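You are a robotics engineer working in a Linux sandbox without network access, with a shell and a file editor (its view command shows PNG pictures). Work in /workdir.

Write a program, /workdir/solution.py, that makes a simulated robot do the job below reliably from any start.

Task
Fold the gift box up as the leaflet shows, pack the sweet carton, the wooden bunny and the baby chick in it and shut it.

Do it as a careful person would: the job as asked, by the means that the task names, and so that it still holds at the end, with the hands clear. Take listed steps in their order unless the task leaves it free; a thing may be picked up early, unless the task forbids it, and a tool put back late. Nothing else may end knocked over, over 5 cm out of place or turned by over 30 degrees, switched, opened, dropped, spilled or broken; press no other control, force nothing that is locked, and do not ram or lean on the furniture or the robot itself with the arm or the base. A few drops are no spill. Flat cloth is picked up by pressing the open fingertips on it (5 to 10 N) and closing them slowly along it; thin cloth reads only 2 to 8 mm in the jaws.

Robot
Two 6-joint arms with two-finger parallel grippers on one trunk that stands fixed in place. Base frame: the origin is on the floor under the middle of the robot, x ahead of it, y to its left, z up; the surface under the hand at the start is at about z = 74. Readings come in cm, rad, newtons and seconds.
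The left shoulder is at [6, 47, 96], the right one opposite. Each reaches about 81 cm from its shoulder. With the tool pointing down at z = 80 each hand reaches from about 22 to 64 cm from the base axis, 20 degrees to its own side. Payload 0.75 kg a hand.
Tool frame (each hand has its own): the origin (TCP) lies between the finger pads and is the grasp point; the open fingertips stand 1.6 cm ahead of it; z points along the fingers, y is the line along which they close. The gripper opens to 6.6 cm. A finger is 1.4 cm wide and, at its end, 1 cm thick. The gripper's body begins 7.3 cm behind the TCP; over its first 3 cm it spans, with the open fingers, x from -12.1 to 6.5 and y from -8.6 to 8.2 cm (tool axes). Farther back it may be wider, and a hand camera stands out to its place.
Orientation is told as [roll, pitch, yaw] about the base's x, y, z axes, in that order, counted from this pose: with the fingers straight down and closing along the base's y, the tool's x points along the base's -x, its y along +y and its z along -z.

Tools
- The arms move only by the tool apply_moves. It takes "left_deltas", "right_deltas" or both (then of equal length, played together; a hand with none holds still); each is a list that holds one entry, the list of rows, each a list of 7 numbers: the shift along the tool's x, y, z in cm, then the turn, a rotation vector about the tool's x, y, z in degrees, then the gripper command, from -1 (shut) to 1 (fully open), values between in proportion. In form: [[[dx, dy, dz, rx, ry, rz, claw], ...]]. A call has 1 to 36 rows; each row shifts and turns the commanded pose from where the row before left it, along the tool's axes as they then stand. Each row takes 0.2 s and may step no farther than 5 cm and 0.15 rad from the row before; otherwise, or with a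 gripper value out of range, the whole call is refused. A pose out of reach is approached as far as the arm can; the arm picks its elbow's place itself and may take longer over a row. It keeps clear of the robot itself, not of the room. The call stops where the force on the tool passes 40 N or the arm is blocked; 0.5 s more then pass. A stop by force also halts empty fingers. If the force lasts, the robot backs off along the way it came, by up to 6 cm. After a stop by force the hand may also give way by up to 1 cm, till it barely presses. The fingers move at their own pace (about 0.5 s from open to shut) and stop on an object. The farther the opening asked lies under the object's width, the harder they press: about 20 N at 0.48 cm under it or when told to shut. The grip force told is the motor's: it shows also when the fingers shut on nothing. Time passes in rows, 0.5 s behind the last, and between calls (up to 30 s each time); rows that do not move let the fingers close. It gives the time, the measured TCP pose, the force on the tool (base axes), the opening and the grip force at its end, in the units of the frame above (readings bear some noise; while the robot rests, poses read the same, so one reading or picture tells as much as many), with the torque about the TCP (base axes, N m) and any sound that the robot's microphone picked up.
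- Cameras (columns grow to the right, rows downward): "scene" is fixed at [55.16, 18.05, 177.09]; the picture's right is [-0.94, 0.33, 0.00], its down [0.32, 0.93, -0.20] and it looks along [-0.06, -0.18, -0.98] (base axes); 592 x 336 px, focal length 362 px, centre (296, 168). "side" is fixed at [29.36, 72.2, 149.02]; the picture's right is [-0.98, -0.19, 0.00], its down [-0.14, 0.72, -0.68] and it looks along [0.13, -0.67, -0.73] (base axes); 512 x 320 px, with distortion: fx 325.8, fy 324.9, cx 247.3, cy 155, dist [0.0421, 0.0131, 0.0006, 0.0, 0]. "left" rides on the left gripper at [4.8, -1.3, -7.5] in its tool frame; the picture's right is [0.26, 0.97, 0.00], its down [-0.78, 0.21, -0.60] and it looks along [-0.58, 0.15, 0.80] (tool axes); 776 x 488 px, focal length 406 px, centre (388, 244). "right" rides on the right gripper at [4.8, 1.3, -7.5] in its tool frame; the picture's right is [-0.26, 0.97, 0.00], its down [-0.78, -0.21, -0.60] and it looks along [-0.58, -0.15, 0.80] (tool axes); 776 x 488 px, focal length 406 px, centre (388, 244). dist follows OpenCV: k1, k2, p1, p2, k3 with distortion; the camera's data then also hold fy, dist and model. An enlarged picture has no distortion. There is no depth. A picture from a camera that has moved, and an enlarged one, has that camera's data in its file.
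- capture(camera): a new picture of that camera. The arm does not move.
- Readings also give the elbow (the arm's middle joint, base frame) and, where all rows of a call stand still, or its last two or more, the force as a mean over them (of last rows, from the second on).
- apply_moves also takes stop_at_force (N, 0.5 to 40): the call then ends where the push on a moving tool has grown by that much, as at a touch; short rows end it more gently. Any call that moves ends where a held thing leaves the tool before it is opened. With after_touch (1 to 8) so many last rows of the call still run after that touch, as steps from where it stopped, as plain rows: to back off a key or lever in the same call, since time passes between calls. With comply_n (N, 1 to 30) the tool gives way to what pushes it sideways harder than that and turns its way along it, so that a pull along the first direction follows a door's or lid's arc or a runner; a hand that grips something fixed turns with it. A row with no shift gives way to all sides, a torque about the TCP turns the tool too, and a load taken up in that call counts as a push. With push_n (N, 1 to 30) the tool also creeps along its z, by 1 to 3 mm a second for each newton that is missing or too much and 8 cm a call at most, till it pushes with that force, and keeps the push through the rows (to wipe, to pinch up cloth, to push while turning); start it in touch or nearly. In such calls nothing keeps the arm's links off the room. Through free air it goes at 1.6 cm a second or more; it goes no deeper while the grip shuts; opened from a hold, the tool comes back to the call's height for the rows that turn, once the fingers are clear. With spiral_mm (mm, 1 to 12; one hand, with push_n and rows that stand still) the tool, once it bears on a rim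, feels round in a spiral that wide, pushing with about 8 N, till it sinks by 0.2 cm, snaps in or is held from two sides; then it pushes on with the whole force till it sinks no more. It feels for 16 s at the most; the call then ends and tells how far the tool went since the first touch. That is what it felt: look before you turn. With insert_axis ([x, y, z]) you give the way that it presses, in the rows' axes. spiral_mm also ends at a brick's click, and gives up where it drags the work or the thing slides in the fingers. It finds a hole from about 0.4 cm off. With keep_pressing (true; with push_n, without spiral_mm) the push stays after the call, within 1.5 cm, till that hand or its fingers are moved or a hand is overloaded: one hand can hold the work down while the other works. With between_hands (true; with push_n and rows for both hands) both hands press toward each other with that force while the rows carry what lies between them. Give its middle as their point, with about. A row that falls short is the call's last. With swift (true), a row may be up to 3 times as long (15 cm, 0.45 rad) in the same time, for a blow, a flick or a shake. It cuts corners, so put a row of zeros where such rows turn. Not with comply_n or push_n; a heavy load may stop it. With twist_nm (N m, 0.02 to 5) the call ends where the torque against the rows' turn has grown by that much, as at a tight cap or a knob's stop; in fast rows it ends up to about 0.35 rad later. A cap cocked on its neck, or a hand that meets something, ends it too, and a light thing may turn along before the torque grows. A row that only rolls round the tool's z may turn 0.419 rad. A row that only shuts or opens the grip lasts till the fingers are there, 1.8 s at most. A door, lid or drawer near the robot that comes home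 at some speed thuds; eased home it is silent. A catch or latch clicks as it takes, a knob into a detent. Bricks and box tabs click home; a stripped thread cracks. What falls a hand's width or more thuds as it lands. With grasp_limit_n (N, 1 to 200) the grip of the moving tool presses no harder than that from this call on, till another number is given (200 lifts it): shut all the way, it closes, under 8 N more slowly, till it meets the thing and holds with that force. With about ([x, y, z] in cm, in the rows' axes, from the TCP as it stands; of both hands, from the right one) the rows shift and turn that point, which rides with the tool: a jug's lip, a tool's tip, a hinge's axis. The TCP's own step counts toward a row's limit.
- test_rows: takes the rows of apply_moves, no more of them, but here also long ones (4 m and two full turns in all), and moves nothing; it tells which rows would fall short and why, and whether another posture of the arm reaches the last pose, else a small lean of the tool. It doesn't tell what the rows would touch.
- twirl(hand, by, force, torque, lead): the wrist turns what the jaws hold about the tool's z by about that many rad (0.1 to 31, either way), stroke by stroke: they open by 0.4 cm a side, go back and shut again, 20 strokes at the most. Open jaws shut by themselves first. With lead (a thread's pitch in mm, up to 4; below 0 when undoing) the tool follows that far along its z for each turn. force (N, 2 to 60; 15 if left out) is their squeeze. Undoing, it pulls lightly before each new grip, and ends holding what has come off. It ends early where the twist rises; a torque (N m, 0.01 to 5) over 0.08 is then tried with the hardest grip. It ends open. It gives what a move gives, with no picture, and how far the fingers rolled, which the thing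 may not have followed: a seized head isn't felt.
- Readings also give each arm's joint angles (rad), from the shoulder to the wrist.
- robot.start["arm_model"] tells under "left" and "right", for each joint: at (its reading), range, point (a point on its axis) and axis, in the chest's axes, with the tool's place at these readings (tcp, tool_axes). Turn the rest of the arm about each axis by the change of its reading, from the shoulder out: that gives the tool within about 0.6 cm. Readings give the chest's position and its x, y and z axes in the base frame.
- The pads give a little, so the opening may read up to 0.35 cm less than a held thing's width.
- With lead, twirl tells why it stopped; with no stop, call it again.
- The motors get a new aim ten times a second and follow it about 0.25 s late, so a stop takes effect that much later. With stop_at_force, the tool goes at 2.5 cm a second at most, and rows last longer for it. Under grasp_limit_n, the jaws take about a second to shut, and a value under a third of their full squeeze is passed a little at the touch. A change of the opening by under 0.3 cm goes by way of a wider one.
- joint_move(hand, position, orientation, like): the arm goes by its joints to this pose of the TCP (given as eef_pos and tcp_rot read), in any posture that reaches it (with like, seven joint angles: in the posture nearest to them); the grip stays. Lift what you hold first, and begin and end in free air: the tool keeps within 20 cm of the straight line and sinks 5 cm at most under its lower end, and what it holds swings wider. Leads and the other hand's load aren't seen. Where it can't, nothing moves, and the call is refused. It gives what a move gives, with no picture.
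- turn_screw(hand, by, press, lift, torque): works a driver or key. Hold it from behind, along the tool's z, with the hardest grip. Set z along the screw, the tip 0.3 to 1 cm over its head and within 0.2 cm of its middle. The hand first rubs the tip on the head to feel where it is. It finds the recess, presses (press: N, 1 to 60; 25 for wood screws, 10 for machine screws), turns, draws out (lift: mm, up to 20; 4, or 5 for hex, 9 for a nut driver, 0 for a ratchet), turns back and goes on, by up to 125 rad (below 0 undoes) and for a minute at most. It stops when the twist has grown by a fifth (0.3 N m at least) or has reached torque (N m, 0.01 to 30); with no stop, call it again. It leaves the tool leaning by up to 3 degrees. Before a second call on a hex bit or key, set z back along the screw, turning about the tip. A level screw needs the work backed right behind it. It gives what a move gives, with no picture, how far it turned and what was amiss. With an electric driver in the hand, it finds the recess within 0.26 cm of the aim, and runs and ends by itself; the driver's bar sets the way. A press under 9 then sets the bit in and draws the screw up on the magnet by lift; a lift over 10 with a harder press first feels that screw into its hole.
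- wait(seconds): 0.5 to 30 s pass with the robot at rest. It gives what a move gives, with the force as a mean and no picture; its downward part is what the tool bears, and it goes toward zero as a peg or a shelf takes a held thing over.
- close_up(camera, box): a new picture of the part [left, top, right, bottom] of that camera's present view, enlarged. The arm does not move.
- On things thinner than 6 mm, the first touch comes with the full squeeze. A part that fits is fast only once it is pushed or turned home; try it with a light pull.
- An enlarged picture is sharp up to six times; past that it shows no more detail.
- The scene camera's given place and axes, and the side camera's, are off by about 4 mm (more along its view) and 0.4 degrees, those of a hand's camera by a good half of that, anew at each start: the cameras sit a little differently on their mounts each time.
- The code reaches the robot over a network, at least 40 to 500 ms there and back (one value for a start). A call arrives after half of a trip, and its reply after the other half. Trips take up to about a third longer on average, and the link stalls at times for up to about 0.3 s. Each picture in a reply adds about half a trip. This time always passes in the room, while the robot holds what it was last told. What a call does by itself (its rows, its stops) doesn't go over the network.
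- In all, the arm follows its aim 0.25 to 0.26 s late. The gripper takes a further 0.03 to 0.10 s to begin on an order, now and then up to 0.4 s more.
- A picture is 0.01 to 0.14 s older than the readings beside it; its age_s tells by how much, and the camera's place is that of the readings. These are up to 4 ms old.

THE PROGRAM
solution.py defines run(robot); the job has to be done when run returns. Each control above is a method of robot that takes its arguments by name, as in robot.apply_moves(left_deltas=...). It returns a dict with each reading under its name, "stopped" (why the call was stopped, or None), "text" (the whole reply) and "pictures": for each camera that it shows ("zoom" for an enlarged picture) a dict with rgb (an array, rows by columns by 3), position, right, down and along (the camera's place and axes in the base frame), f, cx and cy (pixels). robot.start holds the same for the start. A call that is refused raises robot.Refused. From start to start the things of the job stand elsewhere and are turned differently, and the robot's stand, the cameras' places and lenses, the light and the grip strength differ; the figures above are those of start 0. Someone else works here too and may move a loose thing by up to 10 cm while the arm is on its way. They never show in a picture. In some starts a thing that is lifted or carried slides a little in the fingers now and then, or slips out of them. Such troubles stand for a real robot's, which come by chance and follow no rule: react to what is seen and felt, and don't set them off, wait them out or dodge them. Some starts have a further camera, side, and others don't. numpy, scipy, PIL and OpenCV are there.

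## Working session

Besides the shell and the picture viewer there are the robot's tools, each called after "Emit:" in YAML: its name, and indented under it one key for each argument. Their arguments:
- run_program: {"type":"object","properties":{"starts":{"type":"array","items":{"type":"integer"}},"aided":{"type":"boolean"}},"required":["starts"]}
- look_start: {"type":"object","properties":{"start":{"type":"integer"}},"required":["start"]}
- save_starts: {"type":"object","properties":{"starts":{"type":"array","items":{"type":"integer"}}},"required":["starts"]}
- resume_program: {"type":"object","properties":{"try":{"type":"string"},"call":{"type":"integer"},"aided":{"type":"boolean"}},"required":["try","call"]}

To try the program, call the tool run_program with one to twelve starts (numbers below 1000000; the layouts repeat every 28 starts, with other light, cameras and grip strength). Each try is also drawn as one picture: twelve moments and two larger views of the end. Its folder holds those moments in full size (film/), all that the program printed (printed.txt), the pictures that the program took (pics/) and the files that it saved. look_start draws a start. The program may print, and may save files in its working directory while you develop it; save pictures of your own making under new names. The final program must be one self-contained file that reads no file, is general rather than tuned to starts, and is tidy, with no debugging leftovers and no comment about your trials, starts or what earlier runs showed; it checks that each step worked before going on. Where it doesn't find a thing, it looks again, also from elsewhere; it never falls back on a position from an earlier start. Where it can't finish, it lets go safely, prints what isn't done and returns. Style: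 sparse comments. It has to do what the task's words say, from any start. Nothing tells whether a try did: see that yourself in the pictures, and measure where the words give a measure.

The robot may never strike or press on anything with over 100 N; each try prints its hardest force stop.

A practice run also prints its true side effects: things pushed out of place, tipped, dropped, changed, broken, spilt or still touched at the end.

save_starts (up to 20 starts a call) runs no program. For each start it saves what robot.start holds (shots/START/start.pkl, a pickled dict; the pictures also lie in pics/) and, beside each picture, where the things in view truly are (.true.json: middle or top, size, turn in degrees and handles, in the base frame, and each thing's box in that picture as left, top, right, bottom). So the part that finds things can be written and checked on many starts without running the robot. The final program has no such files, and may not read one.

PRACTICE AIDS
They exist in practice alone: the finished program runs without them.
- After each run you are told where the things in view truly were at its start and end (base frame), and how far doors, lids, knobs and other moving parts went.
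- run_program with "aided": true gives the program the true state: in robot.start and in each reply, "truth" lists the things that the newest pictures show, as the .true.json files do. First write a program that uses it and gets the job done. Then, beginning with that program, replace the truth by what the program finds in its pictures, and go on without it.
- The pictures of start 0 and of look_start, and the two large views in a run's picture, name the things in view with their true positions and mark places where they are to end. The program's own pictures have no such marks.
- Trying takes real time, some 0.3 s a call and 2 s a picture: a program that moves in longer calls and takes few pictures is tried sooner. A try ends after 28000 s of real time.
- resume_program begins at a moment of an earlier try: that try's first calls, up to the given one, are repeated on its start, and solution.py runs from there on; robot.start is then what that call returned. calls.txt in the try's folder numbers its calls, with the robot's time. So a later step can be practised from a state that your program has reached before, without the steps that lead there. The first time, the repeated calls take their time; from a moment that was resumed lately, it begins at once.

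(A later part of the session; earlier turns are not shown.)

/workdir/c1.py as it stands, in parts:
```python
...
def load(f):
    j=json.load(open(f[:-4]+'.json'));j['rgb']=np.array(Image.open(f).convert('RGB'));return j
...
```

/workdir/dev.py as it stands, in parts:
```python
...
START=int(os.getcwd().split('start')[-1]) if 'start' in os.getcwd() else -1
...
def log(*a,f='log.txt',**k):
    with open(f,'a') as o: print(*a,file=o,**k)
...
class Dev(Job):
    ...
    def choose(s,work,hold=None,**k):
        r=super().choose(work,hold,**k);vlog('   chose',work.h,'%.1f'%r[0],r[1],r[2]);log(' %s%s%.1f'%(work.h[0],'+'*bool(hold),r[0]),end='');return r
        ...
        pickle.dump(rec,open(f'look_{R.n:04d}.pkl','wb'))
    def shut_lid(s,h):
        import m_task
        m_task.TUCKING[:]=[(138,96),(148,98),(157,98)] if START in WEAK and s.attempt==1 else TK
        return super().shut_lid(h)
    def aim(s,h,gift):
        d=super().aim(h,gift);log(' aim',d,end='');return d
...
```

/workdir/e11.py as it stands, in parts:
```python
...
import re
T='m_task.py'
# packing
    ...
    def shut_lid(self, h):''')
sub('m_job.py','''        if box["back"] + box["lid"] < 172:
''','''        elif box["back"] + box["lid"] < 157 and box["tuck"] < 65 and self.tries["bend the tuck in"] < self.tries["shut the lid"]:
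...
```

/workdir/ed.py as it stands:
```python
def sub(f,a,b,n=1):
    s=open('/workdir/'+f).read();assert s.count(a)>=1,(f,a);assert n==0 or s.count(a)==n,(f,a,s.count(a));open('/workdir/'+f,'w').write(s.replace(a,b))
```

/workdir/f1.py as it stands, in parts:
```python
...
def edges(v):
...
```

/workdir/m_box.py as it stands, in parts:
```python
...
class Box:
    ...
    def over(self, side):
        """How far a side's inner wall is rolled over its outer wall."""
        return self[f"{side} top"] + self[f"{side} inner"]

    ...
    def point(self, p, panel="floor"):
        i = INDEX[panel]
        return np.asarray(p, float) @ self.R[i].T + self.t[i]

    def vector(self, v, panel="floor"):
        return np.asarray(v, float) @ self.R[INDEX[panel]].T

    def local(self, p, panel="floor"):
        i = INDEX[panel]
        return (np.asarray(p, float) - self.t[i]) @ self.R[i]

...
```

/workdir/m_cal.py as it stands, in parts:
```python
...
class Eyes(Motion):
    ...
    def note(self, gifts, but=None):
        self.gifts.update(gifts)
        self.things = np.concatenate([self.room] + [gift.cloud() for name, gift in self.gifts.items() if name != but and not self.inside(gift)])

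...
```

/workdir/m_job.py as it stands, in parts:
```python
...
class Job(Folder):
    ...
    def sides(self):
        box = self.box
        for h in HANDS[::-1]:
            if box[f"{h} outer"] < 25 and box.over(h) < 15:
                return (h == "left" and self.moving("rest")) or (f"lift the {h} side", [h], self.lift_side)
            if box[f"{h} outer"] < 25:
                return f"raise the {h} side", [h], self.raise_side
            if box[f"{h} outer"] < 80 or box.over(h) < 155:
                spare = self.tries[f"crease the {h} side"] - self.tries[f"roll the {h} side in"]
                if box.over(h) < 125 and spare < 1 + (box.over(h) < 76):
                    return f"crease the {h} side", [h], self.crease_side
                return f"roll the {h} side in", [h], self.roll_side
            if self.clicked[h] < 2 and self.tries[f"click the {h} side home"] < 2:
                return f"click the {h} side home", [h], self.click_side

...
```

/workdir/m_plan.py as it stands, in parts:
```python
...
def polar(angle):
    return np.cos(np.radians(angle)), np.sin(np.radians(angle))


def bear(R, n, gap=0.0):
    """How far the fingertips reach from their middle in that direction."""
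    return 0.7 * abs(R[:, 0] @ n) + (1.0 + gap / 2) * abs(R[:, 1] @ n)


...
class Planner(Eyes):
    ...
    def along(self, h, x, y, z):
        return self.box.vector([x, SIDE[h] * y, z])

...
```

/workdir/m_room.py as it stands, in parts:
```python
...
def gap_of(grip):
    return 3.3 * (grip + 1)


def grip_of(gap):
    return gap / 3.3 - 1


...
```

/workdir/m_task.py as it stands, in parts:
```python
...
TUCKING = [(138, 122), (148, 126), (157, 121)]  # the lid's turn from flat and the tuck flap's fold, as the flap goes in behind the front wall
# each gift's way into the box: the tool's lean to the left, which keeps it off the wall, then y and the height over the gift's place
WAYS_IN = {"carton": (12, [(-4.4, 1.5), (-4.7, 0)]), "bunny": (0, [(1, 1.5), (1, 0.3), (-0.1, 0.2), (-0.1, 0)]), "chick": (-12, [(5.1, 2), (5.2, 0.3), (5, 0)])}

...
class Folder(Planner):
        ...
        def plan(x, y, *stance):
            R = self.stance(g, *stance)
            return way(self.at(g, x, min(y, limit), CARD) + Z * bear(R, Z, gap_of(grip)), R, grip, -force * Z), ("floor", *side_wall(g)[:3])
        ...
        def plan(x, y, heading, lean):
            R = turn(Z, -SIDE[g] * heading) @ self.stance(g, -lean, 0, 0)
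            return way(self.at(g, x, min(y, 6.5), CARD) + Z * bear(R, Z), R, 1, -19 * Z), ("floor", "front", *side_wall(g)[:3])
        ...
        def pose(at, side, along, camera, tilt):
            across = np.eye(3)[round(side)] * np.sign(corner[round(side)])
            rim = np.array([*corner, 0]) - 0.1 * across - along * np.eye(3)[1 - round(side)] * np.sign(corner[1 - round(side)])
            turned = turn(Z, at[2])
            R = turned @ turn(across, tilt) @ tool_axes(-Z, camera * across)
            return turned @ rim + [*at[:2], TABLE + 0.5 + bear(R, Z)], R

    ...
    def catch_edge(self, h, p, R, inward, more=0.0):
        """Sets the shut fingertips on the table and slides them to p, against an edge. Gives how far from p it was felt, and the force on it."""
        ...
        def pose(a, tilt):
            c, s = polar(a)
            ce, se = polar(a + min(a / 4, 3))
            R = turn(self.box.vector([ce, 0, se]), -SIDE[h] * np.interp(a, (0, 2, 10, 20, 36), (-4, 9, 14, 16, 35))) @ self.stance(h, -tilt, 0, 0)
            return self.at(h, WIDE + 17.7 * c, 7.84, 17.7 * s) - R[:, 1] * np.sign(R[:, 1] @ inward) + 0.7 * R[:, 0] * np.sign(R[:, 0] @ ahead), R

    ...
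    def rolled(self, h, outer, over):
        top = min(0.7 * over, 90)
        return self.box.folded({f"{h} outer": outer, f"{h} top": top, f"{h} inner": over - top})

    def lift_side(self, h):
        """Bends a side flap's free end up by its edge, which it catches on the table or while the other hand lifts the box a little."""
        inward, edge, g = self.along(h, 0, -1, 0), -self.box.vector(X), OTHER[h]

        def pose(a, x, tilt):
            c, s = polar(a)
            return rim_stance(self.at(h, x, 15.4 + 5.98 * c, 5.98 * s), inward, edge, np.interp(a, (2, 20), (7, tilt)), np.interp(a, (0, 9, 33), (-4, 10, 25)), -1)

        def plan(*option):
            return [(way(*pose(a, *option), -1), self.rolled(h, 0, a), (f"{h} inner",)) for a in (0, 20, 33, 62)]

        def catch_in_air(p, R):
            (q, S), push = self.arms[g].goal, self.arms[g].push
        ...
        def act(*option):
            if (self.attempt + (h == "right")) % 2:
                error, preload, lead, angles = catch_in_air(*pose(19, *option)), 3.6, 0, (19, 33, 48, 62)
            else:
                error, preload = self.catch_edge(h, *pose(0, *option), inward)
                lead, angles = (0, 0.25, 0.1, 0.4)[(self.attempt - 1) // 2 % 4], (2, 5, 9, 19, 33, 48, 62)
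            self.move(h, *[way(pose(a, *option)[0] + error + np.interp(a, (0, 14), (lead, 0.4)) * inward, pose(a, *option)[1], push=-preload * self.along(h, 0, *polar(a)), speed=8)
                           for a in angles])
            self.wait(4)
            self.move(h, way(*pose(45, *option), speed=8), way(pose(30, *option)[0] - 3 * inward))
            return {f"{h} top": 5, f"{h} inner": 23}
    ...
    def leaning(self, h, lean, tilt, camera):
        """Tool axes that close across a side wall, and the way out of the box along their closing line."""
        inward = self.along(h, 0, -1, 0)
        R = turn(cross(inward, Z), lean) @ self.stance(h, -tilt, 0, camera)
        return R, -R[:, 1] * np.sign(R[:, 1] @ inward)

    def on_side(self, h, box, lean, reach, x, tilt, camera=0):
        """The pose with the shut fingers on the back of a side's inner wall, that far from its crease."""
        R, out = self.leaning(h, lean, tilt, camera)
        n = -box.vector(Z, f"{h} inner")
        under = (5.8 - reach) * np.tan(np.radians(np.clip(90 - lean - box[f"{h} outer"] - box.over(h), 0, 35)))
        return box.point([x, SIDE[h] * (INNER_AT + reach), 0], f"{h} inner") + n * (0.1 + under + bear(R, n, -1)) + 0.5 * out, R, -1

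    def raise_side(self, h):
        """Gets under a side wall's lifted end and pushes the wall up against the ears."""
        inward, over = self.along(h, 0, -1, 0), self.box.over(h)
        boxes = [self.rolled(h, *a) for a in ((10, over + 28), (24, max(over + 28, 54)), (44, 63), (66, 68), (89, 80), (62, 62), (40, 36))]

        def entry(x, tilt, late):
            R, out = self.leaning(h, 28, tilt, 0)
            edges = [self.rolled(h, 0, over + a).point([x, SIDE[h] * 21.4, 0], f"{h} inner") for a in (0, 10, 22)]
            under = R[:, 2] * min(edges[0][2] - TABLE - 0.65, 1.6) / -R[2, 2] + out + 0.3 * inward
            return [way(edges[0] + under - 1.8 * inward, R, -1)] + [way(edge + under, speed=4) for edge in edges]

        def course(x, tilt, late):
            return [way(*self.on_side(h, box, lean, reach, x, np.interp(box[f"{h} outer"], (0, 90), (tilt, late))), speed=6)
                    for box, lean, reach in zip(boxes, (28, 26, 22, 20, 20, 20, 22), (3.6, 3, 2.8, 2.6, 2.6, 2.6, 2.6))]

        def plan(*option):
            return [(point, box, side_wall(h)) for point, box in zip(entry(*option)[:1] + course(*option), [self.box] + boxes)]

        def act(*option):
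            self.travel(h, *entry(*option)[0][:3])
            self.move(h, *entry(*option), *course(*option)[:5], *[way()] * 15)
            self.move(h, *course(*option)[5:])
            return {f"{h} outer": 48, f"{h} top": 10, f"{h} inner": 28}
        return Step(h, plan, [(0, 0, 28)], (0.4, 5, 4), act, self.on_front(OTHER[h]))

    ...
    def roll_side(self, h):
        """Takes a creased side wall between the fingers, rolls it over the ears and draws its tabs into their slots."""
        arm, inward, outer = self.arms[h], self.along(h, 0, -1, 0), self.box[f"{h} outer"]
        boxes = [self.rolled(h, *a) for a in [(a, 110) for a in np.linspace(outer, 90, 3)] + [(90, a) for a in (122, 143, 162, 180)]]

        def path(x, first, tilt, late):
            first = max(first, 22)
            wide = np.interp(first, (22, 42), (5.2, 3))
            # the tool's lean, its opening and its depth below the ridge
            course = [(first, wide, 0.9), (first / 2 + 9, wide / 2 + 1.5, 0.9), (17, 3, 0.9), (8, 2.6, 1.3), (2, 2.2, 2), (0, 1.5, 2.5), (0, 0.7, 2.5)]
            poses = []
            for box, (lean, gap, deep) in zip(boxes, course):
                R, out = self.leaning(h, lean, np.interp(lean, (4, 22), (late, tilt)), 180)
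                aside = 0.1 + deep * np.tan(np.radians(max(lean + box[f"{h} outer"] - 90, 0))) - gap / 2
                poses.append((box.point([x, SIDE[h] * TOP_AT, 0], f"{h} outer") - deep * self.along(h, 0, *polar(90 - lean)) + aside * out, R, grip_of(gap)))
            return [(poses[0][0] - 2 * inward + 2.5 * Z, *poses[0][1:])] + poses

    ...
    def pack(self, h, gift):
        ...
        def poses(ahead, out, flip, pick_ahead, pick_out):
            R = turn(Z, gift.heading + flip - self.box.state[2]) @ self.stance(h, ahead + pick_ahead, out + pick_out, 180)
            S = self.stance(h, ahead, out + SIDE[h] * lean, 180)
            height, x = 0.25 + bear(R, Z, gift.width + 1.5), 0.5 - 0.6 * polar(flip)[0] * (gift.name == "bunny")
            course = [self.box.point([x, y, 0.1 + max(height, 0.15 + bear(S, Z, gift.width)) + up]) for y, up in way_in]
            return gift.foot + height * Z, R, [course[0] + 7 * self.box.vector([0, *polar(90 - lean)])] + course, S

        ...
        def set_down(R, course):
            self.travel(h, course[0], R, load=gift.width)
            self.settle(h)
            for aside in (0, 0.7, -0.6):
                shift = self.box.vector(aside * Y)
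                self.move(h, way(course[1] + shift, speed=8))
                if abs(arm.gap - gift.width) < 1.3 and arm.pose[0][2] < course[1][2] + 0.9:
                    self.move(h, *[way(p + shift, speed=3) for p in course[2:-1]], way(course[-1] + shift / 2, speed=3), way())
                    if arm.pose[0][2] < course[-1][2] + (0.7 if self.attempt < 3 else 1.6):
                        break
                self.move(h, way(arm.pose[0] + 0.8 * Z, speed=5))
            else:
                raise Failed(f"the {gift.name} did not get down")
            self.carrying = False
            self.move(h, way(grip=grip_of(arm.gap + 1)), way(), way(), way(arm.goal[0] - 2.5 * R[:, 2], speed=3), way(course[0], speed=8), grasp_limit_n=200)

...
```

```bash
cd /workdir && f(){ awk -v a="$2" -v n=$3 '$0~a{f=1} f&&c++<n' $1 | cut -c1-140 | grep -v '^$' ; }; grep -E "right side" runs/084_start2017/log.txt | cut -c1-150; f runs/084_start2017/verbose.txt "lift the right side" 34 | grep -v chose;  for s in 2029 2038 2039; do echo == $s; f runs/084_start$s/verbose.txt "crease the right side" 26 | grep -v "travel"; done
```

```text
208 507s cpu42 14m move the box for the right side: l2.7 -> Li6 LFE5 LBE-2 LT-2 LI-2 box(41.1 10.0 -4)
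295 767s cpu55 22m lift the right side: r1.9 -> LFE89 RT3 RI24 box(41.4 10.1 -3)
309 797s cpu56 23m raise the right side: r1.9 -> RO4 RT7 RI29
319 823s cpu57 24m raise the right side: r1.9 -> 
329 851s cpu59 24m raise the right side: r1.9 -> 
339 878s cpu60 25m raise the right side: r1.9 -> RO6
349 905s cpu62 26m raise the right side: r1.9 -> LBE88 RFE82 RI31
359 932s cpu63 27m raise the right side: r1.9 -> RT10
369 960s cpu65 27m raise the right side: r1.9 -> 
379 987s cpu66 28m raise the right side: r1.9 -> RFE85 RO8 RI33
389 1014s cpu67 29m raise the right side: r1.9 -> RO34 RT15 RI39
399 1041s cpu69 30m crease the right side: r1.0 -> RO50 RT53 RI44 box(41.3 9.9 -4)
415 1083s cpu70 31m roll the right side in: r0.6 -> RFE90 RO90 RT88 RI92
295 767s cpu55 22m lift the right side:
   299 r 0.8 -23.0 0.11 e 0.1 0.2 -0.0 f -2 -2 10 g0.0  
   300 r 0.6 -22.2 0.12 e -0.1 0.2 0.0 f -2 -7 5 g0.0  
   301 r 0.6 -22.2 0.12 e -0.1 0.0 0.0 f -6 -8 5 g0.0  
   302 r 1.1 -19.0 4.66 e 0.4 -0.5 -0.2 f -2 -7 6 g0.0 RT7 RI51 
   304 r 0.6 -24.5 2.56 e -0.1 0.0 -0.0 f 4 2 -2 g0.0 RT1 RI29 
 -> LFE89 RT3 RI24 box(41.4 10.1 -3)
309 797s cpu56 23m raise the right side:
   313 r 0.0 -6.6 7.37 e 0.0 0.2 0.2 f -0 -5 1 g0.0 RO2 
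   314 r -0.0 -15.4 6.59 e -0.0 0.2 -0.0 f 2 4 -2 g0.0 RI38 
 -> RO4 RT7 RI29
319 823s cpu57 24m raise the right side:
   323 r 0.0 -6.7 7.38 e 0.0 0.0 0.2 f -1 -3 1 g0.0  
   324 r 0.0 -15.6 6.60 e 0.0 -0.1 0.0 f 4 3 -2 g0.0  
 -> 
329 851s cpu59 24m raise the right side:
   333 r 0.1 -6.6 7.22 e 0.1 0.1 0.0 f -1 -3 1 g0.0 RFE80 RI40 
   334 r 0.0 -15.6 6.52 e 0.0 -0.1 -0.1 f 2 3 -2 g0.0  
 -> 
339 878s cpu60 25m raise the right side:
   343 r 0.1 -6.8 7.45 e 0.1 -0.0 0.3 f -1 -3 -0 g0.0 RO4 
   344 r 0.3 -15.6 6.63 e 0.3 -0.0 0.0 f 3 4 -2 g0.0  
 -> RO6
349 905s cpu62 26m raise the right side:
== 2029
311 722s cpu53 22m crease the right side:
   chose right 0.7 [ -0.2  14.4  19.1 180. ] []
   315 r -0.1 -9.6 7.18 e 0.1 -0.1 -0.0 f -2 -5 0 g0.0 RFE89 RO88 
   316 r -0.1 -9.1 6.41 e 0.1 -0.1 -0.5 f 2 -2 10 g0.0 RO86 RT90 
   317 r -0.1 -8.9 6.36 e 0.1 0.1 -0.5 f 2 -2 22 g0.0 RBE93 RO89 RT92 RI12 
   318 r -0.1 -8.7 6.37 e 0.1 0.3 -0.5 f 1 -4 20 g0.0 RFE93 RBE97 RO91 
   319 r -0.1 -8.6 6.36 e 0.1 0.4 -0.5 f -1 -13 22 g0.0 RFE108 
   320 r -0.1 -8.6 6.35 e 0.1 0.4 -0.5 f 2 -6 26 g0.0  
   322 r -0.3 -14.0 10.83 e -0.1 -0.0 -0.1 f 2 5 -2 g0.0 RFE87 RBE88 RO51 RT54 
 -> RO51 RT42 RI29
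328 762s cpu56 23m crease the right side:
   chose right 0.7 [ -0.1  15.8  20.2 180. ] []
   332 r 0.0 -8.8 6.93 e 0.1 0.0 0.0 f -2 -4 1 g0.0 RFE89 RO87 RT58 
   333 r -0.0 -9.1 6.40 e 0.0 -0.1 -0.5 f 2 -4 10 g0.0 RO83 RT91 
   334 r -0.1 -9.0 6.35 e -0.0 0.0 -0.6 f 4 0 21 g0.0 RBE91 RT95 RI6 
   335 r -0.1 -8.5 6.31 e -0.0 0.5 -0.6 f 0 -3 18 g0.0 RBE100 RO88 
   336 r -0.1 -8.2 6.31 e -0.1 0.8 -0.6 f 3 -7 21 g0.0 Ba88 RBE107 RO90 
   337 r -0.1 -8.2 6.29 e -0.0 0.8 -0.6 f -1 -7 22 g0.0 RFE105 
   339 r -0.1 -13.9 10.91 e -0.0 0.1 -0.0 f 2 5 -0 g0.0 Ba86 RFE87 RBE88 RO52 RT56 RI14 
 -> RT37 RI36
345 803s cpu58 24m roll the right side in:
   chose right 0.1 [-0.6 26.4 12.1 13.1] []
   349 r -0.5 -7.8 5.67 e 0.1 -0.1 0.1 f -2 -6 2 g3.0 RFE89 RO89 RT78 RI21 
== 2038
309 708s cpu53 21m crease the right side:
   chose right 0.6 [ -0.5  13.3  19.9 180. ] []
   314 r -0.3 -9.5 7.21 e 0.2 -0.0 -0.0 f -3 -5 -0 g0.0 RFE90 RO90 
   315 r -0.3 -8.9 6.73 e 0.2 0.1 -0.2 f 3 -2 11 g0.0 RT13 RI73 
   316 r -0.3 -8.8 6.39 e 0.2 0.2 -0.5 f 5 -1 16 g0.0 RO88 RT74 RI47 
   318 r -0.6 -13.9 10.93 e -0.1 0.1 0.0 f 3 6 -0 g0.0 RFE87 RO49 RT51 RI37 
 -> RO51 RT36 RI52
324 745s cpu56 23m roll the right side in:
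   chose right -0.0 [ 0.7 29.8 40.  28.7] []
   325 l -5.4 3.8 7.75 e -0.2 0.1 -0.1 f 2 -2 -2 g3.0 Fr83 
   chose right 0.9 [ 0.8 30.  40.  26. ] [  2.8  35.  -90. ]
   331 l -5.3 2.7 3.66 e -0.0 -0.1 -0.0 f -2 -1 6 g0.2 Fr90 Ba83 box(41.0 10.0 -6) 
 -> Ba85 LFE86 RO49 box(41.0 10.0 -6)
   chose right 0.9 [ 0.8 30.  40.  26. ] []
   342 r 1.7 -7.6 6.83 e 0.9 0.2 1.3 f 2 -5 7 g3.4 RFE89 RO85 RI41 box(41.4 10.5 -5) 
   343 r 1.7 -7.6 6.45 e 0.9 0.3 1.5 f -2 -5 9 g2.6 RO88 RT53 
 FAILED the side wall does not go between the fingers   345 l -5.3 5.8 7.84 e 0.2 0.0 0.0 f 3 -1 -2 g3.0 Fr83 RFE86 RO44 RT51 
 -> Fr85 Ba83 RFE84 RBE86 RO44 RT38 RI54 box(41.4 10.4 -4)
353 802s cpu62 24m crease the right side:
   chose right 1.2 [ 0.8 16.  38.   0. ] [  2.8  35.  -90. ]
   358 l -5.6 2.7 3.68 e -0.3 -0.1 -0.0 f -4 2 10 g0.1 Fr90 Ba80 box(41.1 10.3 -6) 
 -> Fr91 LI0 RBE88
== 2039
431 900s cpu64 26m crease the right side:
   chose right 1.0 [  0.  15.  22. 180.] []
   435 r 0.1 -9.6 7.25 e 0.1 -0.1 0.0 f -2 -6 0 g0.0 RFE90 RBE90 RO90 
   436 r 0.1 -9.0 6.76 e 0.1 0.0 -0.2 f 2 -5 12 g0.0 RT15 RI72 
   437 r 0.0 -9.0 6.32 e 0.0 0.0 -0.6 f 3 -1 19 g0.0 RO87 RT86 RI30 
   439 r -0.0 -14.0 10.89 e -0.0 0.0 -0.0 f 3 6 -2 g0.0 RFE88 RBE88 RO49 RT50 RI35 
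 -> RO51 RT33 RI53
445 935s cpu66 27m roll the right side in:
   chose right 0.6 [ 0.6 29.6 39.6 29.2] []
   450 r 1.5 -7.5 6.84 e 0.9 0.2 1.3 f -0 -5 8 g3.0 RFE89 RBE89 RO89 RI40 box(38.5 12.4 1) 
   451 r 1.5 -7.5 6.50 e 0.9 0.4 1.5 f -1 -4 9 g2.6 RT52 
 FAILED the side wall does not go between the fingers   453 l -5.5 4.3 7.82 e -0.1 0.0 -0.1 f 2 -3 -2 g3.0 Fr82 RFE88 RBE88 RO46 RT50 
 -> Fr83 LO2 LI-1 RBE86 RO46 RT40 box(38.5 12.4 1)
461 974s cpu70 28m crease the right side:
   chose right 1.2 [ 0.8 16.  38.   0. ] [  2.8  35.  -90. ]
   466 l -5.8 2.8 3.64 e -0.5 0.0 -0.1 f -4 1 7 g0.1 Fr91 Ba81 box(37.9 12.2 -0) 
 -> Fr91 Ba83 LT-2 box(38.0 12.2 0)
   chose right 1.6 [ 0.8 16.  38.   0. ] []
   475 r 0.7 -8.7 7.20 e -0.1 0.0 0.2 f -1 -4 2 g0.0 RO69 RT55 
   476 r 0.5 -9.0 6.57 e -0.3 -0.0 -0.5 f 3 -3 12 g0.0 RO61 RT61 RI49 
   477 r 0.5 -8.9 6.51 e -0.3 0.1 -0.6 f 3 -2 22 g0.0 RT58 RI52 
   478 r 0.5 -8.6 6.52 e -0.3 0.4 -0.6 f 2 -3 19 g0.0 RBE96 RO65 
```

```bash
cd /workdir && cat > e12.py <<'E'
from ed import sub
T='m_task.py'
sub(T,'''WAYS_IN = {"carton": (12, [(-4.4, 1.5), (-4.7, 0)]), "bunny": (0, [(1, 1.5), (1, 0.3), (-0.1, 0.2), (-0.1, 0)]), "chick": (-12, [(5.1, 2), (5.2, 0.3), (5, 0)])}''',
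'''WAYS_IN = {"carton": (18, [(-4.5, 1.5), (-4.9, 0)]), "bunny": (0, [(0.9, 1.5), (0.9, 0.3), (0.3, 0)]), "chick": (-14, [(5.2, 2), (5.4, 0.3), (5.1, 0)])}''')
sub(T,"grip_of(arm.gap + 1))","grip_of(arm.gap + 0.85))")
# lift
sub(T,'''        inward, edge, g = self.along(h, 0, -1, 0), -self.box.vector(X), OTHER[h]
''','''        inward, edge, g = self.along(h, 0, -1, 0), -self.box.vector(X), OTHER[h]
        first, lead = ((-4, 0), (-8, 0.25), (-1, 0.1), (-6, 0.4))[self.attempt // 2 % 4]
''')
sub(T,"np.interp(a, (0, 9, 33), (-4, 10, 25)), -1)","np.interp(a, (0, 9, 33), (first, 10, 25)), -1)")
sub(T,'''            if (self.attempt + (h == "right")) % 2:
                error, preload, lead, angles = catch_in_air(*pose(19, *option)), 3.6, 0, (19, 33, 48, 62)
            else:
                error, preload = self.catch_edge(h, *pose(0, *option), inward)
                lead, angles = (0, 0.25, 0.1, 0.4)[(self.attempt - 1) // 2 % 4], (2, 5, 9, 19, 33, 48, 62)
''','''            if self.attempt > 2 and self.attempt % 2:
                error, preload, angles = catch_in_air(*pose(19, *option)), 3.6, (19, 33, 48, 62, 76)
            else:
                (error, preload), angles = self.catch_edge(h, *pose(0, *option), inward), (2, 5, 9, 19, 33, 48, 62)
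''')
# raise
sub(T,'''        inward, over = self.along(h, 0, -1, 0), self.box.over(h)
''','''        inward, over, deeper = self.along(h, 0, -1, 0), self.box.over(h), 0.5 if self.attempt % 2 else 1.1
''')
sub(T,'''            under = R[:, 2] * min(edges[0][2] - TABLE - 0.65, 1.6) / -R[2, 2] + out + 0.3 * inward
            return [way(edges[0] + under - 1.8 * inward, R, -1)] + [way(edge + under, speed=4) for edge in edges]
''','''            floor = TABLE + 0.15 + bear(R, Z) - out[2]
            tips = [edge + R[:, 2] * min(edge[2] - floor, 1.6 + more) / -R[2, 2] + out + 0.3 * inward for edge, more in zip(edges, (0, deeper / 2, deeper))]
            return [way(tips[0] - 1.8 * inward, R, -1)] + [way(tip, speed=4) for tip in tips]
''')
sub(T,"(28, 26, 22, 20, 20, 20, 22), (3.6, 3, 2.8, 2.6, 2.6, 2.6, 2.6))]","(28, 26, 22, 20, 20, 20, 22), np.r_[3.6 - deeper, 3 - deeper, 2.8 - deeper / 2, [2.6] * 4])]")
# roll
sub(T,'''        arm, inward, outer = self.arms[h], self.along(h, 0, -1, 0), self.box[f"{h} outer"]
        boxes = [self.rolled(h, *a) for a in [(a, 110) for a in np.linspace(outer, 90, 3)] + [(90, a) for a in (122, 143, 162, 180)]]
''','''        arm, inward, outer, over = self.arms[h], self.along(h, 0, -1, 0), self.box[f"{h} outer"], self.box.over(h)
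        steep = over < 82  # the inner wall then stands so high that the leading finger has to push it down first
        boxes = [self.rolled(h, *a) for a in [*zip(np.linspace(outer, 90, 3), (over, over + 8, 110) if steep else [110] * 3)] + [(90, a) for a in (122, 143, 162, 180)]]
''')
sub(T,'''                R, out = self.leaning(h, lean, np.interp(lean, (4, 22), (late, tilt)), 180)
                aside = 0.1 + deep * np.tan(np.radians(max(lean + box[f"{h} outer"] - 90, 0))) - gap / 2
                poses.append((box.point([x, SIDE[h] * TOP_AT, 0], f"{h} outer") - deep * self.along(h, 0, *polar(90 - lean)) + aside * out, R, grip_of(gap)))
''','''                slant = np.interp(lean, (4, 22), (late, tilt))
                R, out = self.leaning(h, lean, slant, 180)
                aside = 0.1 + deep * np.tan(np.radians(max(lean + box[f"{h} outer"] - 90, 0))) - gap / 2
                p = box.point([x, SIDE[h] * TOP_AT, 0], f"{h} outer") - deep * self.along(h, 0, *polar(90 - lean)) + aside * out
                if steep and len(poses) < 2:
                    p = self.on_side(h, box, lean, 2.8, x, slant, 180)[0] + gap / 2 * out
                poses.append((p, R, grip_of(gap)))
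''')
sub('m_job.py','''                spare = self.tries[f"crease the {h} side"] - self.tries[f"roll the {h} side in"]
                if box.over(h) < 125 and spare < 1 + (box.over(h) < 76):''','''                if box.over(h) < 125 and self.tries[f"crease the {h} side"] <= self.tries[f"roll the {h} side in"]:''')
sub('m_job.py','''box[f"{h} outer"] < 25 and box.over(h) < 15:''','''box[f"{h} outer"] < 25 and box.over(h) + 2 * box[f"{h} outer"] < 16:''')
sub('dev.py','''    def shut_lid(s,h):
        import m_task
        m_task.TUCKING[:]=[(138,96),(148,98),(157,98)] if START in WEAK and s.attempt==1 else TK
        return super().shut_lid(h)
''','''    def lift_side(s,h):
        if START in WEAK and s.attempt==1 and h=='left': s.attempt=3
        return super().lift_side(h)
''')
E
python3 e12.py && cat > q3.py <<'E'
from dev import *
def ck(s,pat,k=0,run='084'):
    l=[l for l in open(f'runs/{run}_start{s}/log.txt') if pat in l][k]
    M,_,T=pickle.load(open(f'runs/{run}_start{s}/ck_{l.split()[0]}.pkl','rb'));M.__class__=Job;M.attempt=1;return M,l
def show(M,st,poses):
    for w,b,_ in poses:
        p,R,g=w[:3];h=st.h;o=R[:,1]*np.sign(M.box.local(p+R[:,1])[1]-M.box.local(p)[1])*SIDE[h];gp=gap_of(g)
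        yz=lambda q:'(%.1f %.1f)'%(SIDE[h]*M.box.local(q)[1],M.box.local(q)[2]+.1)
        print('    in',yz(p-o*(gp/2+1)),yz(p-o*gp/2),'out',yz(p+o*gp/2),yz(p+o*(gp/2+1)),'ridge',yz(b.point([0,SIDE[h]*TOP_AT,0],h+' outer')),'end',yz(b.point([0,SIDE[h]*21.4,0],h+' inner')))
for s in (2042,2039,2037,2017):
    M,l=ck(s,'roll the left');st=M.roll_side('left');r=M.choose(st,borne=M.held[2]);print(s,'over',M.box.over('left'),'%.1f'%r[0],r[1],end=' ')
    r=M.choose(st,st.hold);print('%.1f'%r[0],r[1],r[2])
    if s==2042: show(M,st,st.plan(*r[1]))
for s,h in ((2019,'left'),(2017,'right')):
    M,l=ck(s,f'raise the {h}');st=M.raise_side(h);r=M.choose(st,borne=M.held[2]);print(s,'raise %.1f'%r[0],r[1]);show(M,st,st.plan(*r[1])[:5])
for s in (2023,2025,2033,2035,2038):
    for g in ('carton','chick'):
        M,l=ck(s,'pack the '+g);M.held=None;M.note({},but=g)
        r=M.choose(M.pack('right',M.gifts[g]));print(s,g,'%.1f'%r[0],r[1],'was',l.split(':')[1][:6].strip())
E
time python3 q3.py
```

```text
2042 over 68.7910020162503 0.6 [-1.7 21.8  4.5 17. ] 0.8 [-1.6 21.5  5.3 16.8] [  1.8  35.4 -90. ]
    in (13.5 10.5) (14.4 10.2) out (19.2 8.2) (20.2 7.9) ridge (12.9 4.7) end (10.2 10.3)
    in (11.5 8.0) (12.4 7.7) out (17.2 5.7) (18.2 5.4) ridge (12.9 4.7) end (10.1 10.3)
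    in (8.2 8.1) (9.1 7.8) out (13.0 6.4) (13.9 6.0) ridge (11.1 5.7) end (6.0 9.4)
    in (5.3 6.3) (6.3 6.0) out (9.2 5.1) (10.1 4.8) ridge (9.1 6.1) end (3.1 4.2)
    in (5.6 5.3) (6.6 5.1) out (9.2 4.8) (10.2 4.6) ridge (9.1 6.1) end (3.6 3.1)
    in (6.0 4.2) (7.0 4.2) out (9.2 4.1) (10.2 4.1) ridge (9.1 6.1) end (5.1 1.4)
    in (6.7 3.6) (7.7 3.6) out (9.2 3.6) (10.2 3.6) ridge (9.1 6.1) end (6.8 0.6)
    in (7.5 3.6) (8.5 3.6) out (9.2 3.6) (10.2 3.6) ridge (9.1 6.1) end (8.6 0.3)
2039 over 69.5940602495156 -0.2 [-1.  22.2  7.3 20.5] 1.0 [-0.8 21.7  8.2 19.2] [  1.8  35.2 -90. ]
2037 over 66.9601975479626 -2.0 [-1.  31.   7.8 16.2] 0.0 [-1.1 19.5 12.1  9.6] [ 5.1 23.5 90. ]
2017 over 69.4856436636837 -0.4 [-1.1 23.4  6.9 21.2] 0.9 [-0.9 22.6  7.8 18.5] [  1.6  36.7 -90. ]
2019 raise 1.2 [-0.1 -3.  21.2]
    in (22.4 1.1) (23.2 0.7) out (23.2 0.7) (24.1 0.2) ridge (15.1 0.4) end (21.1 2.3)
    in (17.6 3.6) (18.5 3.1) out (18.5 3.1) (19.4 2.6) ridge (15.0 1.1) end (18.9 6.1)
    in (15.4 5.5) (16.3 5.1) out (16.3 5.1) (17.2 4.6) ridge (14.6 2.5) end (16.0 8.7)
    in (12.7 7.6) (13.7 7.2) out (13.7 7.2) (14.6 6.8) ridge (13.4 4.3) end (11.7 10.3)
    in (9.4 8.4) (10.3 8.1) out (10.3 8.1) (11.3 7.7) ridge (11.5 5.6) end (7.3 10.2)
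2017 raise 1.9 [ 0.  0. 28.]
    in (21.4 1.3) (22.3 0.8) out (22.3 0.8) (23.2 0.4) ridge (15.1 0.3) end (20.7 3.2)
    in (16.7 4.3) (17.6 3.8) out (17.6 3.8) (18.5 3.4) ridge (15.0 1.1) end (17.8 6.8)
    in (15.4 5.5) (16.3 5.1) out (16.3 5.1) (17.2 4.7) ridge (14.6 2.5) end (15.9 8.7)
    in (12.8 7.6) (13.7 7.2) out (13.7 7.2) (14.6 6.8) ridge (13.4 4.3) end (11.7 10.3)
    in (9.4 8.5) (10.4 8.1) out (10.4 8.1) (11.3 7.8) ridge (11.5 5.6) end (7.3 10.2)
2023 carton 0.1 [-21.7   2.9   0.   -0.4   0.1] was r0.4
2023 chick 0.3 [-21.6  -1.   90.   -0.    0. ] was r0.4
2025 carton -0.0 [-25.9   2.5   0.    0.    0.2] was r0.3
2025 chick 0.1 [-23.2   0.3   0.    0.1   0. ] was r-0.0
2033 carton 0.1 [-23.4   3.3 180.    0.    0.1] was r0.3
2033 chick 0.2 [-23.4  -1.1   0.    0.1   0. ] was r0.3
2035 carton 0.2 [-21.8   3.4 180.    1.7   0.2] was r0.3
2035 chick 0.2 [-21.1   0.1   0.    0.1  -0.1] was r0.2
2038 carton 0.0 [-23.3   2.9   0.    0.4  -0.1] was r0.3
2038 chick 0.2 [-22.8  -0.4   0.    0.4  -0. ] was r0.3
real	0m40.594s
user	0m38.888s
sys	0m0.272s
```

```bash
cd /workdir && ls && wc -l m_*.py dev.py && cat mk && cat m_job.py
```

```text
__pycache__
c1.py
cal1.pkl
cnt.py
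dev.py
e1.py
e10.py
e11.py
e12.py
e9.py
ed.py
ex1.py
f1.py
f1.txt
f2.txt
fake.py
g1.py
g2.py
g3.py
idx.pkl
idx.py
lay.py
lay2.py
lg
lib0.py
m_box.py
m_cal.py
m_core.py
m_job.py
m_motion.py
m_plan.py
m_room.py
m_task.py
m_track.py
m_vision.py
mk
off.py
old
p10.py
p9.py
pics
q1.py
q2.py
q3.py
runs
sheet.py
shots
snap
solution.py
st.py
start0
t1.py
t10.py
t11.py
t2.py
t3.py
t4.py
t5.py
t6.py
t7.py
t8.py
t9.py
t_gift.py
t_survey.py
tc.py
tune.py
tv.pkl
tv.py
tw.py
v
vw.py
wb.py
wb2.py
wb3.py
why.py
   144 m_box.py
   225 m_cal.py
   173 m_core.py
   267 m_job.py
   191 m_motion.py
   116 m_plan.py
    86 m_room.py
   599 m_task.py
   239 m_track.py
   268 m_vision.py
   140 dev.py
  2448 total
#!/bin/bash
# mk CLASS MINUTES [probe starts]
cat > /workdir/solution.py <<F
import sys;sys.path.insert(0,'/workdir')
from dev import *
LIMIT[0]=$(( $(date +%s) + $2 * 60 ))
WEAK.extend([$3])
def run(robot): go(robot,$1)
F
from m_task import *

# ---------------------------------------------------------------- the job
FLOOR = [(x, y) for x in (-5.5, 0, 5.5, 10) for y in (-9, -4.5, 0, 4.5, 9)]
LEFT_FLAP, RIGHT_FLAP = ([(x, s * y) for x in (-5.5, 0, 5.5) for y in (13, 17, 21.5)] for s in (1, -1))
# for each stage of the work: the ranges of x, y, yaw and distance from the right shoulder in which the arms do well, and the table that it needs
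PLACES = {
    "front wall": ([(41.5, 43.5), (7, 15), (-12, 2), (0, 69)], FLOOR + LEFT_FLAP + RIGHT_FLAP + [(-13.3, 3.5), (-13.3, -3.5)] + [(-11, y) for y in (-12, -6, 0, 6, 12)]),
    "right side": ([(33, 42), (6, 14), (-5, 10), (0, 67)], FLOOR + LEFT_FLAP + RIGHT_FLAP + [(0, -23.8)]),
    "rest": ([(33, 38), (-1, 8), (8, 16), (0, 58.5)], FLOOR + LEFT_FLAP + [(0, 23.8)] + [(x, -13) for x in (-4, 2, 8)]),
}


class Job(Folder):
    def __init__(self, robot):
        super().__init__(robot)
        self.held = None
        self.tries = Counter()
        self.clicked = Counter()
        self.cleared = self.packed = False
        self.tray_home = None

    def better_place(self, stage):
        """Where the box had better stand for a stage of the work, or None if it stands well enough."""
        (ranges, spots), now = map(np.array, PLACES[stage]), self.box.state[:3]
        places = np.r_[[now], grid(np.arange(26, 48, 0.5), np.arange(-6, 25), np.arange(-20, 25, 4))]
        figures = np.c_[places, np.linalg.norm(places[:, :2] - self.arms["right"].shoulder[:2], axis=1)]
        cost = (((figures - np.clip(figures, *ranges.T)) / [1.5, 3, 10, 2.5]) ** 2).sum(1) + 0.002 * (((places - now) / [1, 1, 3]) ** 2).sum(1)
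        c, s = polar(places[:, 2:])
        x, y = places[:, :1] + c * spots[:, 0] - s * spots[:, 1], places[:, 1:2] + s * spots[:, 0] + c * spots[:, 1]
        free = map_coordinates(self.free, [(x - TABLE_X[0, 0]) / CELL, (y - TABLE_Y[0, 0]) / CELL], order=1)
        for gift in self.gifts.values():
            if not self.inside(gift):
                free = np.minimum(free, np.hypot(x - gift.foot[0], y - gift.foot[1]) - 4)
        cost += 8 * (np.maximum(1.1 - free, 0) ** 2).sum(1) + 0.2 * np.maximum(2.5 - free.min(1), 0)
        return places[cost.argmin()] if cost[0] > cost.min() + 0.7 else None

    def take_hold(self, g, hold, grasp):
        (p, R, grip, *_), touched = hold.plan(*grasp)
        back = -5 * R[:, 2] if hold.pinch else 1.2 * Z
        self.travel(g, p + hold.entry + back, R, grip)
        self.settle(g, 0.3)
        self.confirm()
        self.move(g, way(p + hold.entry, speed=5), *[way(grip=-1)] * (4 * hold.pinch), way(p, push=-hold.force / 2 * Z), way(push=-hold.force * Z))
        self.held = g, hold.kind, touched, [way(), *[way(grip=grip)] * (3 * hold.pinch), way(p + back, speed=6)]

    def holds(self, h):
        return bool(self.held) and self.held[0] == h

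    def let_go(self):
        if self.held:
            (g, _, _, release), self.held = self.held, None
            self.arms[g].twist = 0.0
            self.move(g, *release)
            self.watch(g)

    def look(self, folds):
        """Updates the box from new pictures. folds: the creases that were worked on, with their likely folds, or None for any."""
        before = self.box
        self.box, share = self.see(folds)
        if share > 0.7 and np.linalg.norm(self.box.state[:2] - before.state[:2]) < 2.5:
            return
        best = self.box, share
        for _ in range(2):
            self.box = before
            best = max(best, self.search(folds), key=lambda found: found[1])
            self.box, share = best
            if share > 0.6:
                return
            self.parked = {}
            self.stand_back(True)
        if share < 0.45:
            raise Stuck("the box is not to be made out")

    def perform(self, hands, make):
        """Does a step with the hand that has room for it, the other one holding the box meanwhile. make(hand) gives the step."""
        if self.held and OTHER[self.held[0]] in hands:
            step = make(OTHER[self.held[0]])
            if step.hold and step.hold.kind == self.held[1]:
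                room, option, _ = self.choose(step, borne=self.held[2])
                if room > 0.1:
                    return step.act(*option)
        self.let_go()
        choices = []
        for step in map(make, hands):
            if not step.hold:
                self.rest(OTHER[step.h])
            choices.append((*self.choose(step, step.hold), step))
            if choices[-1][0] > 0.6:
                break
        room, option, grasp, step = max(choices, key=lambda choice: choice[0])
        if room < -1:
            raise Failed("there is no room to work")
        if step.hold:
            self.watch(step.h)
            self.take_hold(OTHER[step.h], step.hold, grasp)
            self.look({})
            if not self.held:
                raise Failed("the box is not held")
            step = make(step.h)
            step.seeds = option[None]
            option = self.choose(step)[1]
        else:
            self.rest(OTHER[step.h])
        return step.act(*option)

    def wanting(self, name, wish, least):
        return self.box[name] < (wish if self.tries[f"fold the {name}"] < 2 else least)

    def overfold(self, name, first):
        """How far to push a crease so that it springs back to square."""
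        return min(self.bent[name] + (89 - self.box[name]) / 0.6, 168) if name in self.bent else first

    def moving(self, stage):
        place = self.better_place(stage) if self.tries[f"move the box for the {stage}"] < 2 else None
        return place is not None and (f"move the box for the {stage}", HANDS, lambda h: self.carry(h, place))

    def clearing(self):
        """A tray that lies on the blank is shifted off it, by as little as will do."""
        if self.cleared:
            return None
        if self.tray_home is not None:
            self.take_stock()
        (now, half), card = self.tray, box_cloud(self.box)[:, :3]
        if self.tray_home is None:
            self.tray_home = now
        self.cleared = outside_tray(card, now, half).min() > -0.3 or self.tries["shift the tray"] >= 3
        if not self.cleared:
            near = np.r_[card, self.room[self.room[:, 2] < TABLE + 0.1, :3]]
            near = near[outside_tray(near, now, half) < 8]
            home = self.tray_home + Z * 90 * round((now[2] - self.tray_home[2]) / 90)
            moves = [m for m in grid(*[np.arange(-4, 4.1, 0.5)] * 2, np.arange(-12, 13, 4)) if math.hypot(*m[:2]) < 3.7]
            move = min(moves, key=lambda m: ((m / [5, 5, 25]) ** 2).sum() + 4 * max(1.3 - outside_tray(near, home + m, half).min(), 0) ** 2)
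            return "shift the tray", HANDS[::-1], lambda h: self.shift_tray(h, home + move)

    def walls(self):
        box = self.box
        if box["back"] < 9:
            return "lift the back wall", HANDS, self.lift_back
        if box["back"] < 62:
            return "raise the back wall", HANDS, lambda h: self.bend_back(h, 88 if box["back"] < 40 else 138)
        if box["front"] < 30:
            return self.moving("front wall") or ("lift the front wall", HANDS, self.lift_front)
        if "front" not in self.bent and self.bent.get("back", 0) < 150:
            return "fold the back", HANDS, lambda h: self.bend_back(h, 152)
        if self.wanting("front", 76, 68):
            return "fold the front", HANDS, lambda h: self.bend_front(h, self.overfold("front", 147))
        if all(box[f"{h} outer"] < 8 and box.over(h) < 12 for h in HANDS) and (move := self.moving("right side")):
            return move
        for side in HANDS:
            for wall, angle in (("back", 148), ("front", 152)):
                if self.wanting(name := f"{side} {wall} ear", 78, 65):
                    return f"fold the {name}", [side], lambda h: self.fold_ear(h, wall, self.overfold(name, angle))
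        if abs(box["back"] - 88) > 5.5 and self.tries["square the back wall"] < 2:
            return "square the back wall", ["right"], self.square_back

    def sides(self):
        box = self.box
        for h in HANDS[::-1]:
            if box[f"{h} outer"] < 25 and box.over(h) + 2 * box[f"{h} outer"] < 16:
                return (h == "left" and self.moving("rest")) or (f"lift the {h} side", [h], self.lift_side)
            if box[f"{h} outer"] < 25:
                return f"raise the {h} side", [h], self.raise_side
            if box[f"{h} outer"] < 80 or box.over(h) < 155:
                if box.over(h) < 125 and self.tries[f"crease the {h} side"] <= self.tries[f"roll the {h} side in"]:
                    return f"crease the {h} side", [h], self.crease_side
                return f"roll the {h} side in", [h], self.roll_side
            if self.clicked[h] < 2 and self.tries[f"click the {h} side home"] < 2:
                return f"click the {h} side home", [h], self.click_side

    def packing(self):
        if self.packed:
            return None
        self.let_go()
        for h in HANDS:
            self.rest(h)
        self.find_gifts()
        for name in GIFTS:
            if name not in self.gifts:
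                raise Stuck(f"the {name} is not to be seen")
            if not self.inside(self.gifts[name]):
                self.note({}, but=name)
                return self.moving("rest") or (f"pack the {name}", HANDS[::-1], lambda h: self.pack(h, self.gifts[name]))
        self.packed = True

    def lid(self):
        box = self.box
        if box["back"] + box["lid"] < 125:
            for side in HANDS:
                if self.wanting(name := f"{side} wing", 85, 80):
                    return f"fold the {name}", [side], lambda h: self.fold_wing(h, self.overfold(name, 152))
            if self.wanting("tuck", 45, 30):
                return "fold the tuck", ["right"], lambda h: self.fold_tuck(h, 95)
        elif box["back"] + box["lid"] < 157 and box["tuck"] < 65 and self.tries["bend the tuck in"] < self.tries["shut the lid"]:
            return "bend the tuck in", ["right"], self.bend_tuck
        if box["back"] + box["lid"] < 172:
            return "shut the lid", ["right"], self.shut_lid

    def next_step(self):
        """What is to be done next: its name, the hands that can do it, and what makes the step for a hand."""
        begun = any(self.box[f"{h} outer"] > 25 for h in HANDS)
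        return self.clearing() or (not begun and self.walls()) or self.sides() or self.packing() or self.lid()

    def stand_back(self, failed):
        """Takes the hands that are not holding the box aside; after a failure both, the way that they have come."""
        for _ in range(4):
            with suppress(Failed):
                for h in HANDS:
                    if failed and not self.holds(h):
                        self.back_out(h)
                if failed:
                    self.let_go()
                for h in HANDS:
                    if h not in self.parked and not self.holds(h):
                        self.watch(h)
                return
            failed = True
        raise Stuck("the hands can't get clear")

    def work(self):
        for _ in range(90):
            clicks, folds = self.clicks, None
            try:
                if not (todo := self.next_step()):
                    return self.let_go()
                name, hands, make = todo
                self.tries[name] += 1
                self.attempt = self.tries[name]
                if self.attempt > 12:
                    raise Stuck(f"could not {name}")
                folds = self.perform(hands, make)
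                for arm in self.arms.values():
                    arm.shy = 0.0
                self.clicked[hands[0]] += self.clicks - clicks
                if self.clicked[hands[0]] >= 2:
                    self.locked |= dict(zip(side_wall(hands[0]), (90, 88, 92, 90, 90)))
            except Failed:
                self.carrying = False
            self.stand_back(folds is None)
            self.look(folds)
        raise Stuck("too much went wrong")

    def left_to_do(self):
        if not self.box:
            return "all of it"
        folded = all(self.box[f"{h} outer"] > 80 and self.box.over(h) > 155 for h in HANDS)
        loose = [f"pack the {name}" for name in GIFTS if name not in self.gifts or not self.inside(self.gifts[name])]
        return ", ".join(["fold the box up"] * (not folded) + loose + ["shut the lid"])

    def give_up(self):
        """Opens the fingers and takes both hands clear."""
        with suppress(Failed, Stuck, self.robot.Refused):
            self.stand_back(True)
        for h in HANDS:
            with suppress(Failed, self.robot.Refused):
                self.move(h, way(grip=1))
                self.rest(h)


def run(robot):
    job = Job(robot)
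    try:
        job.calibrate()
        job.work()
    except (Failed, Stuck, robot.Refused) as reason:
        job.give_up()
        print(f"Stopped: {reason}. Not done: {job.left_to_do()}.")
```

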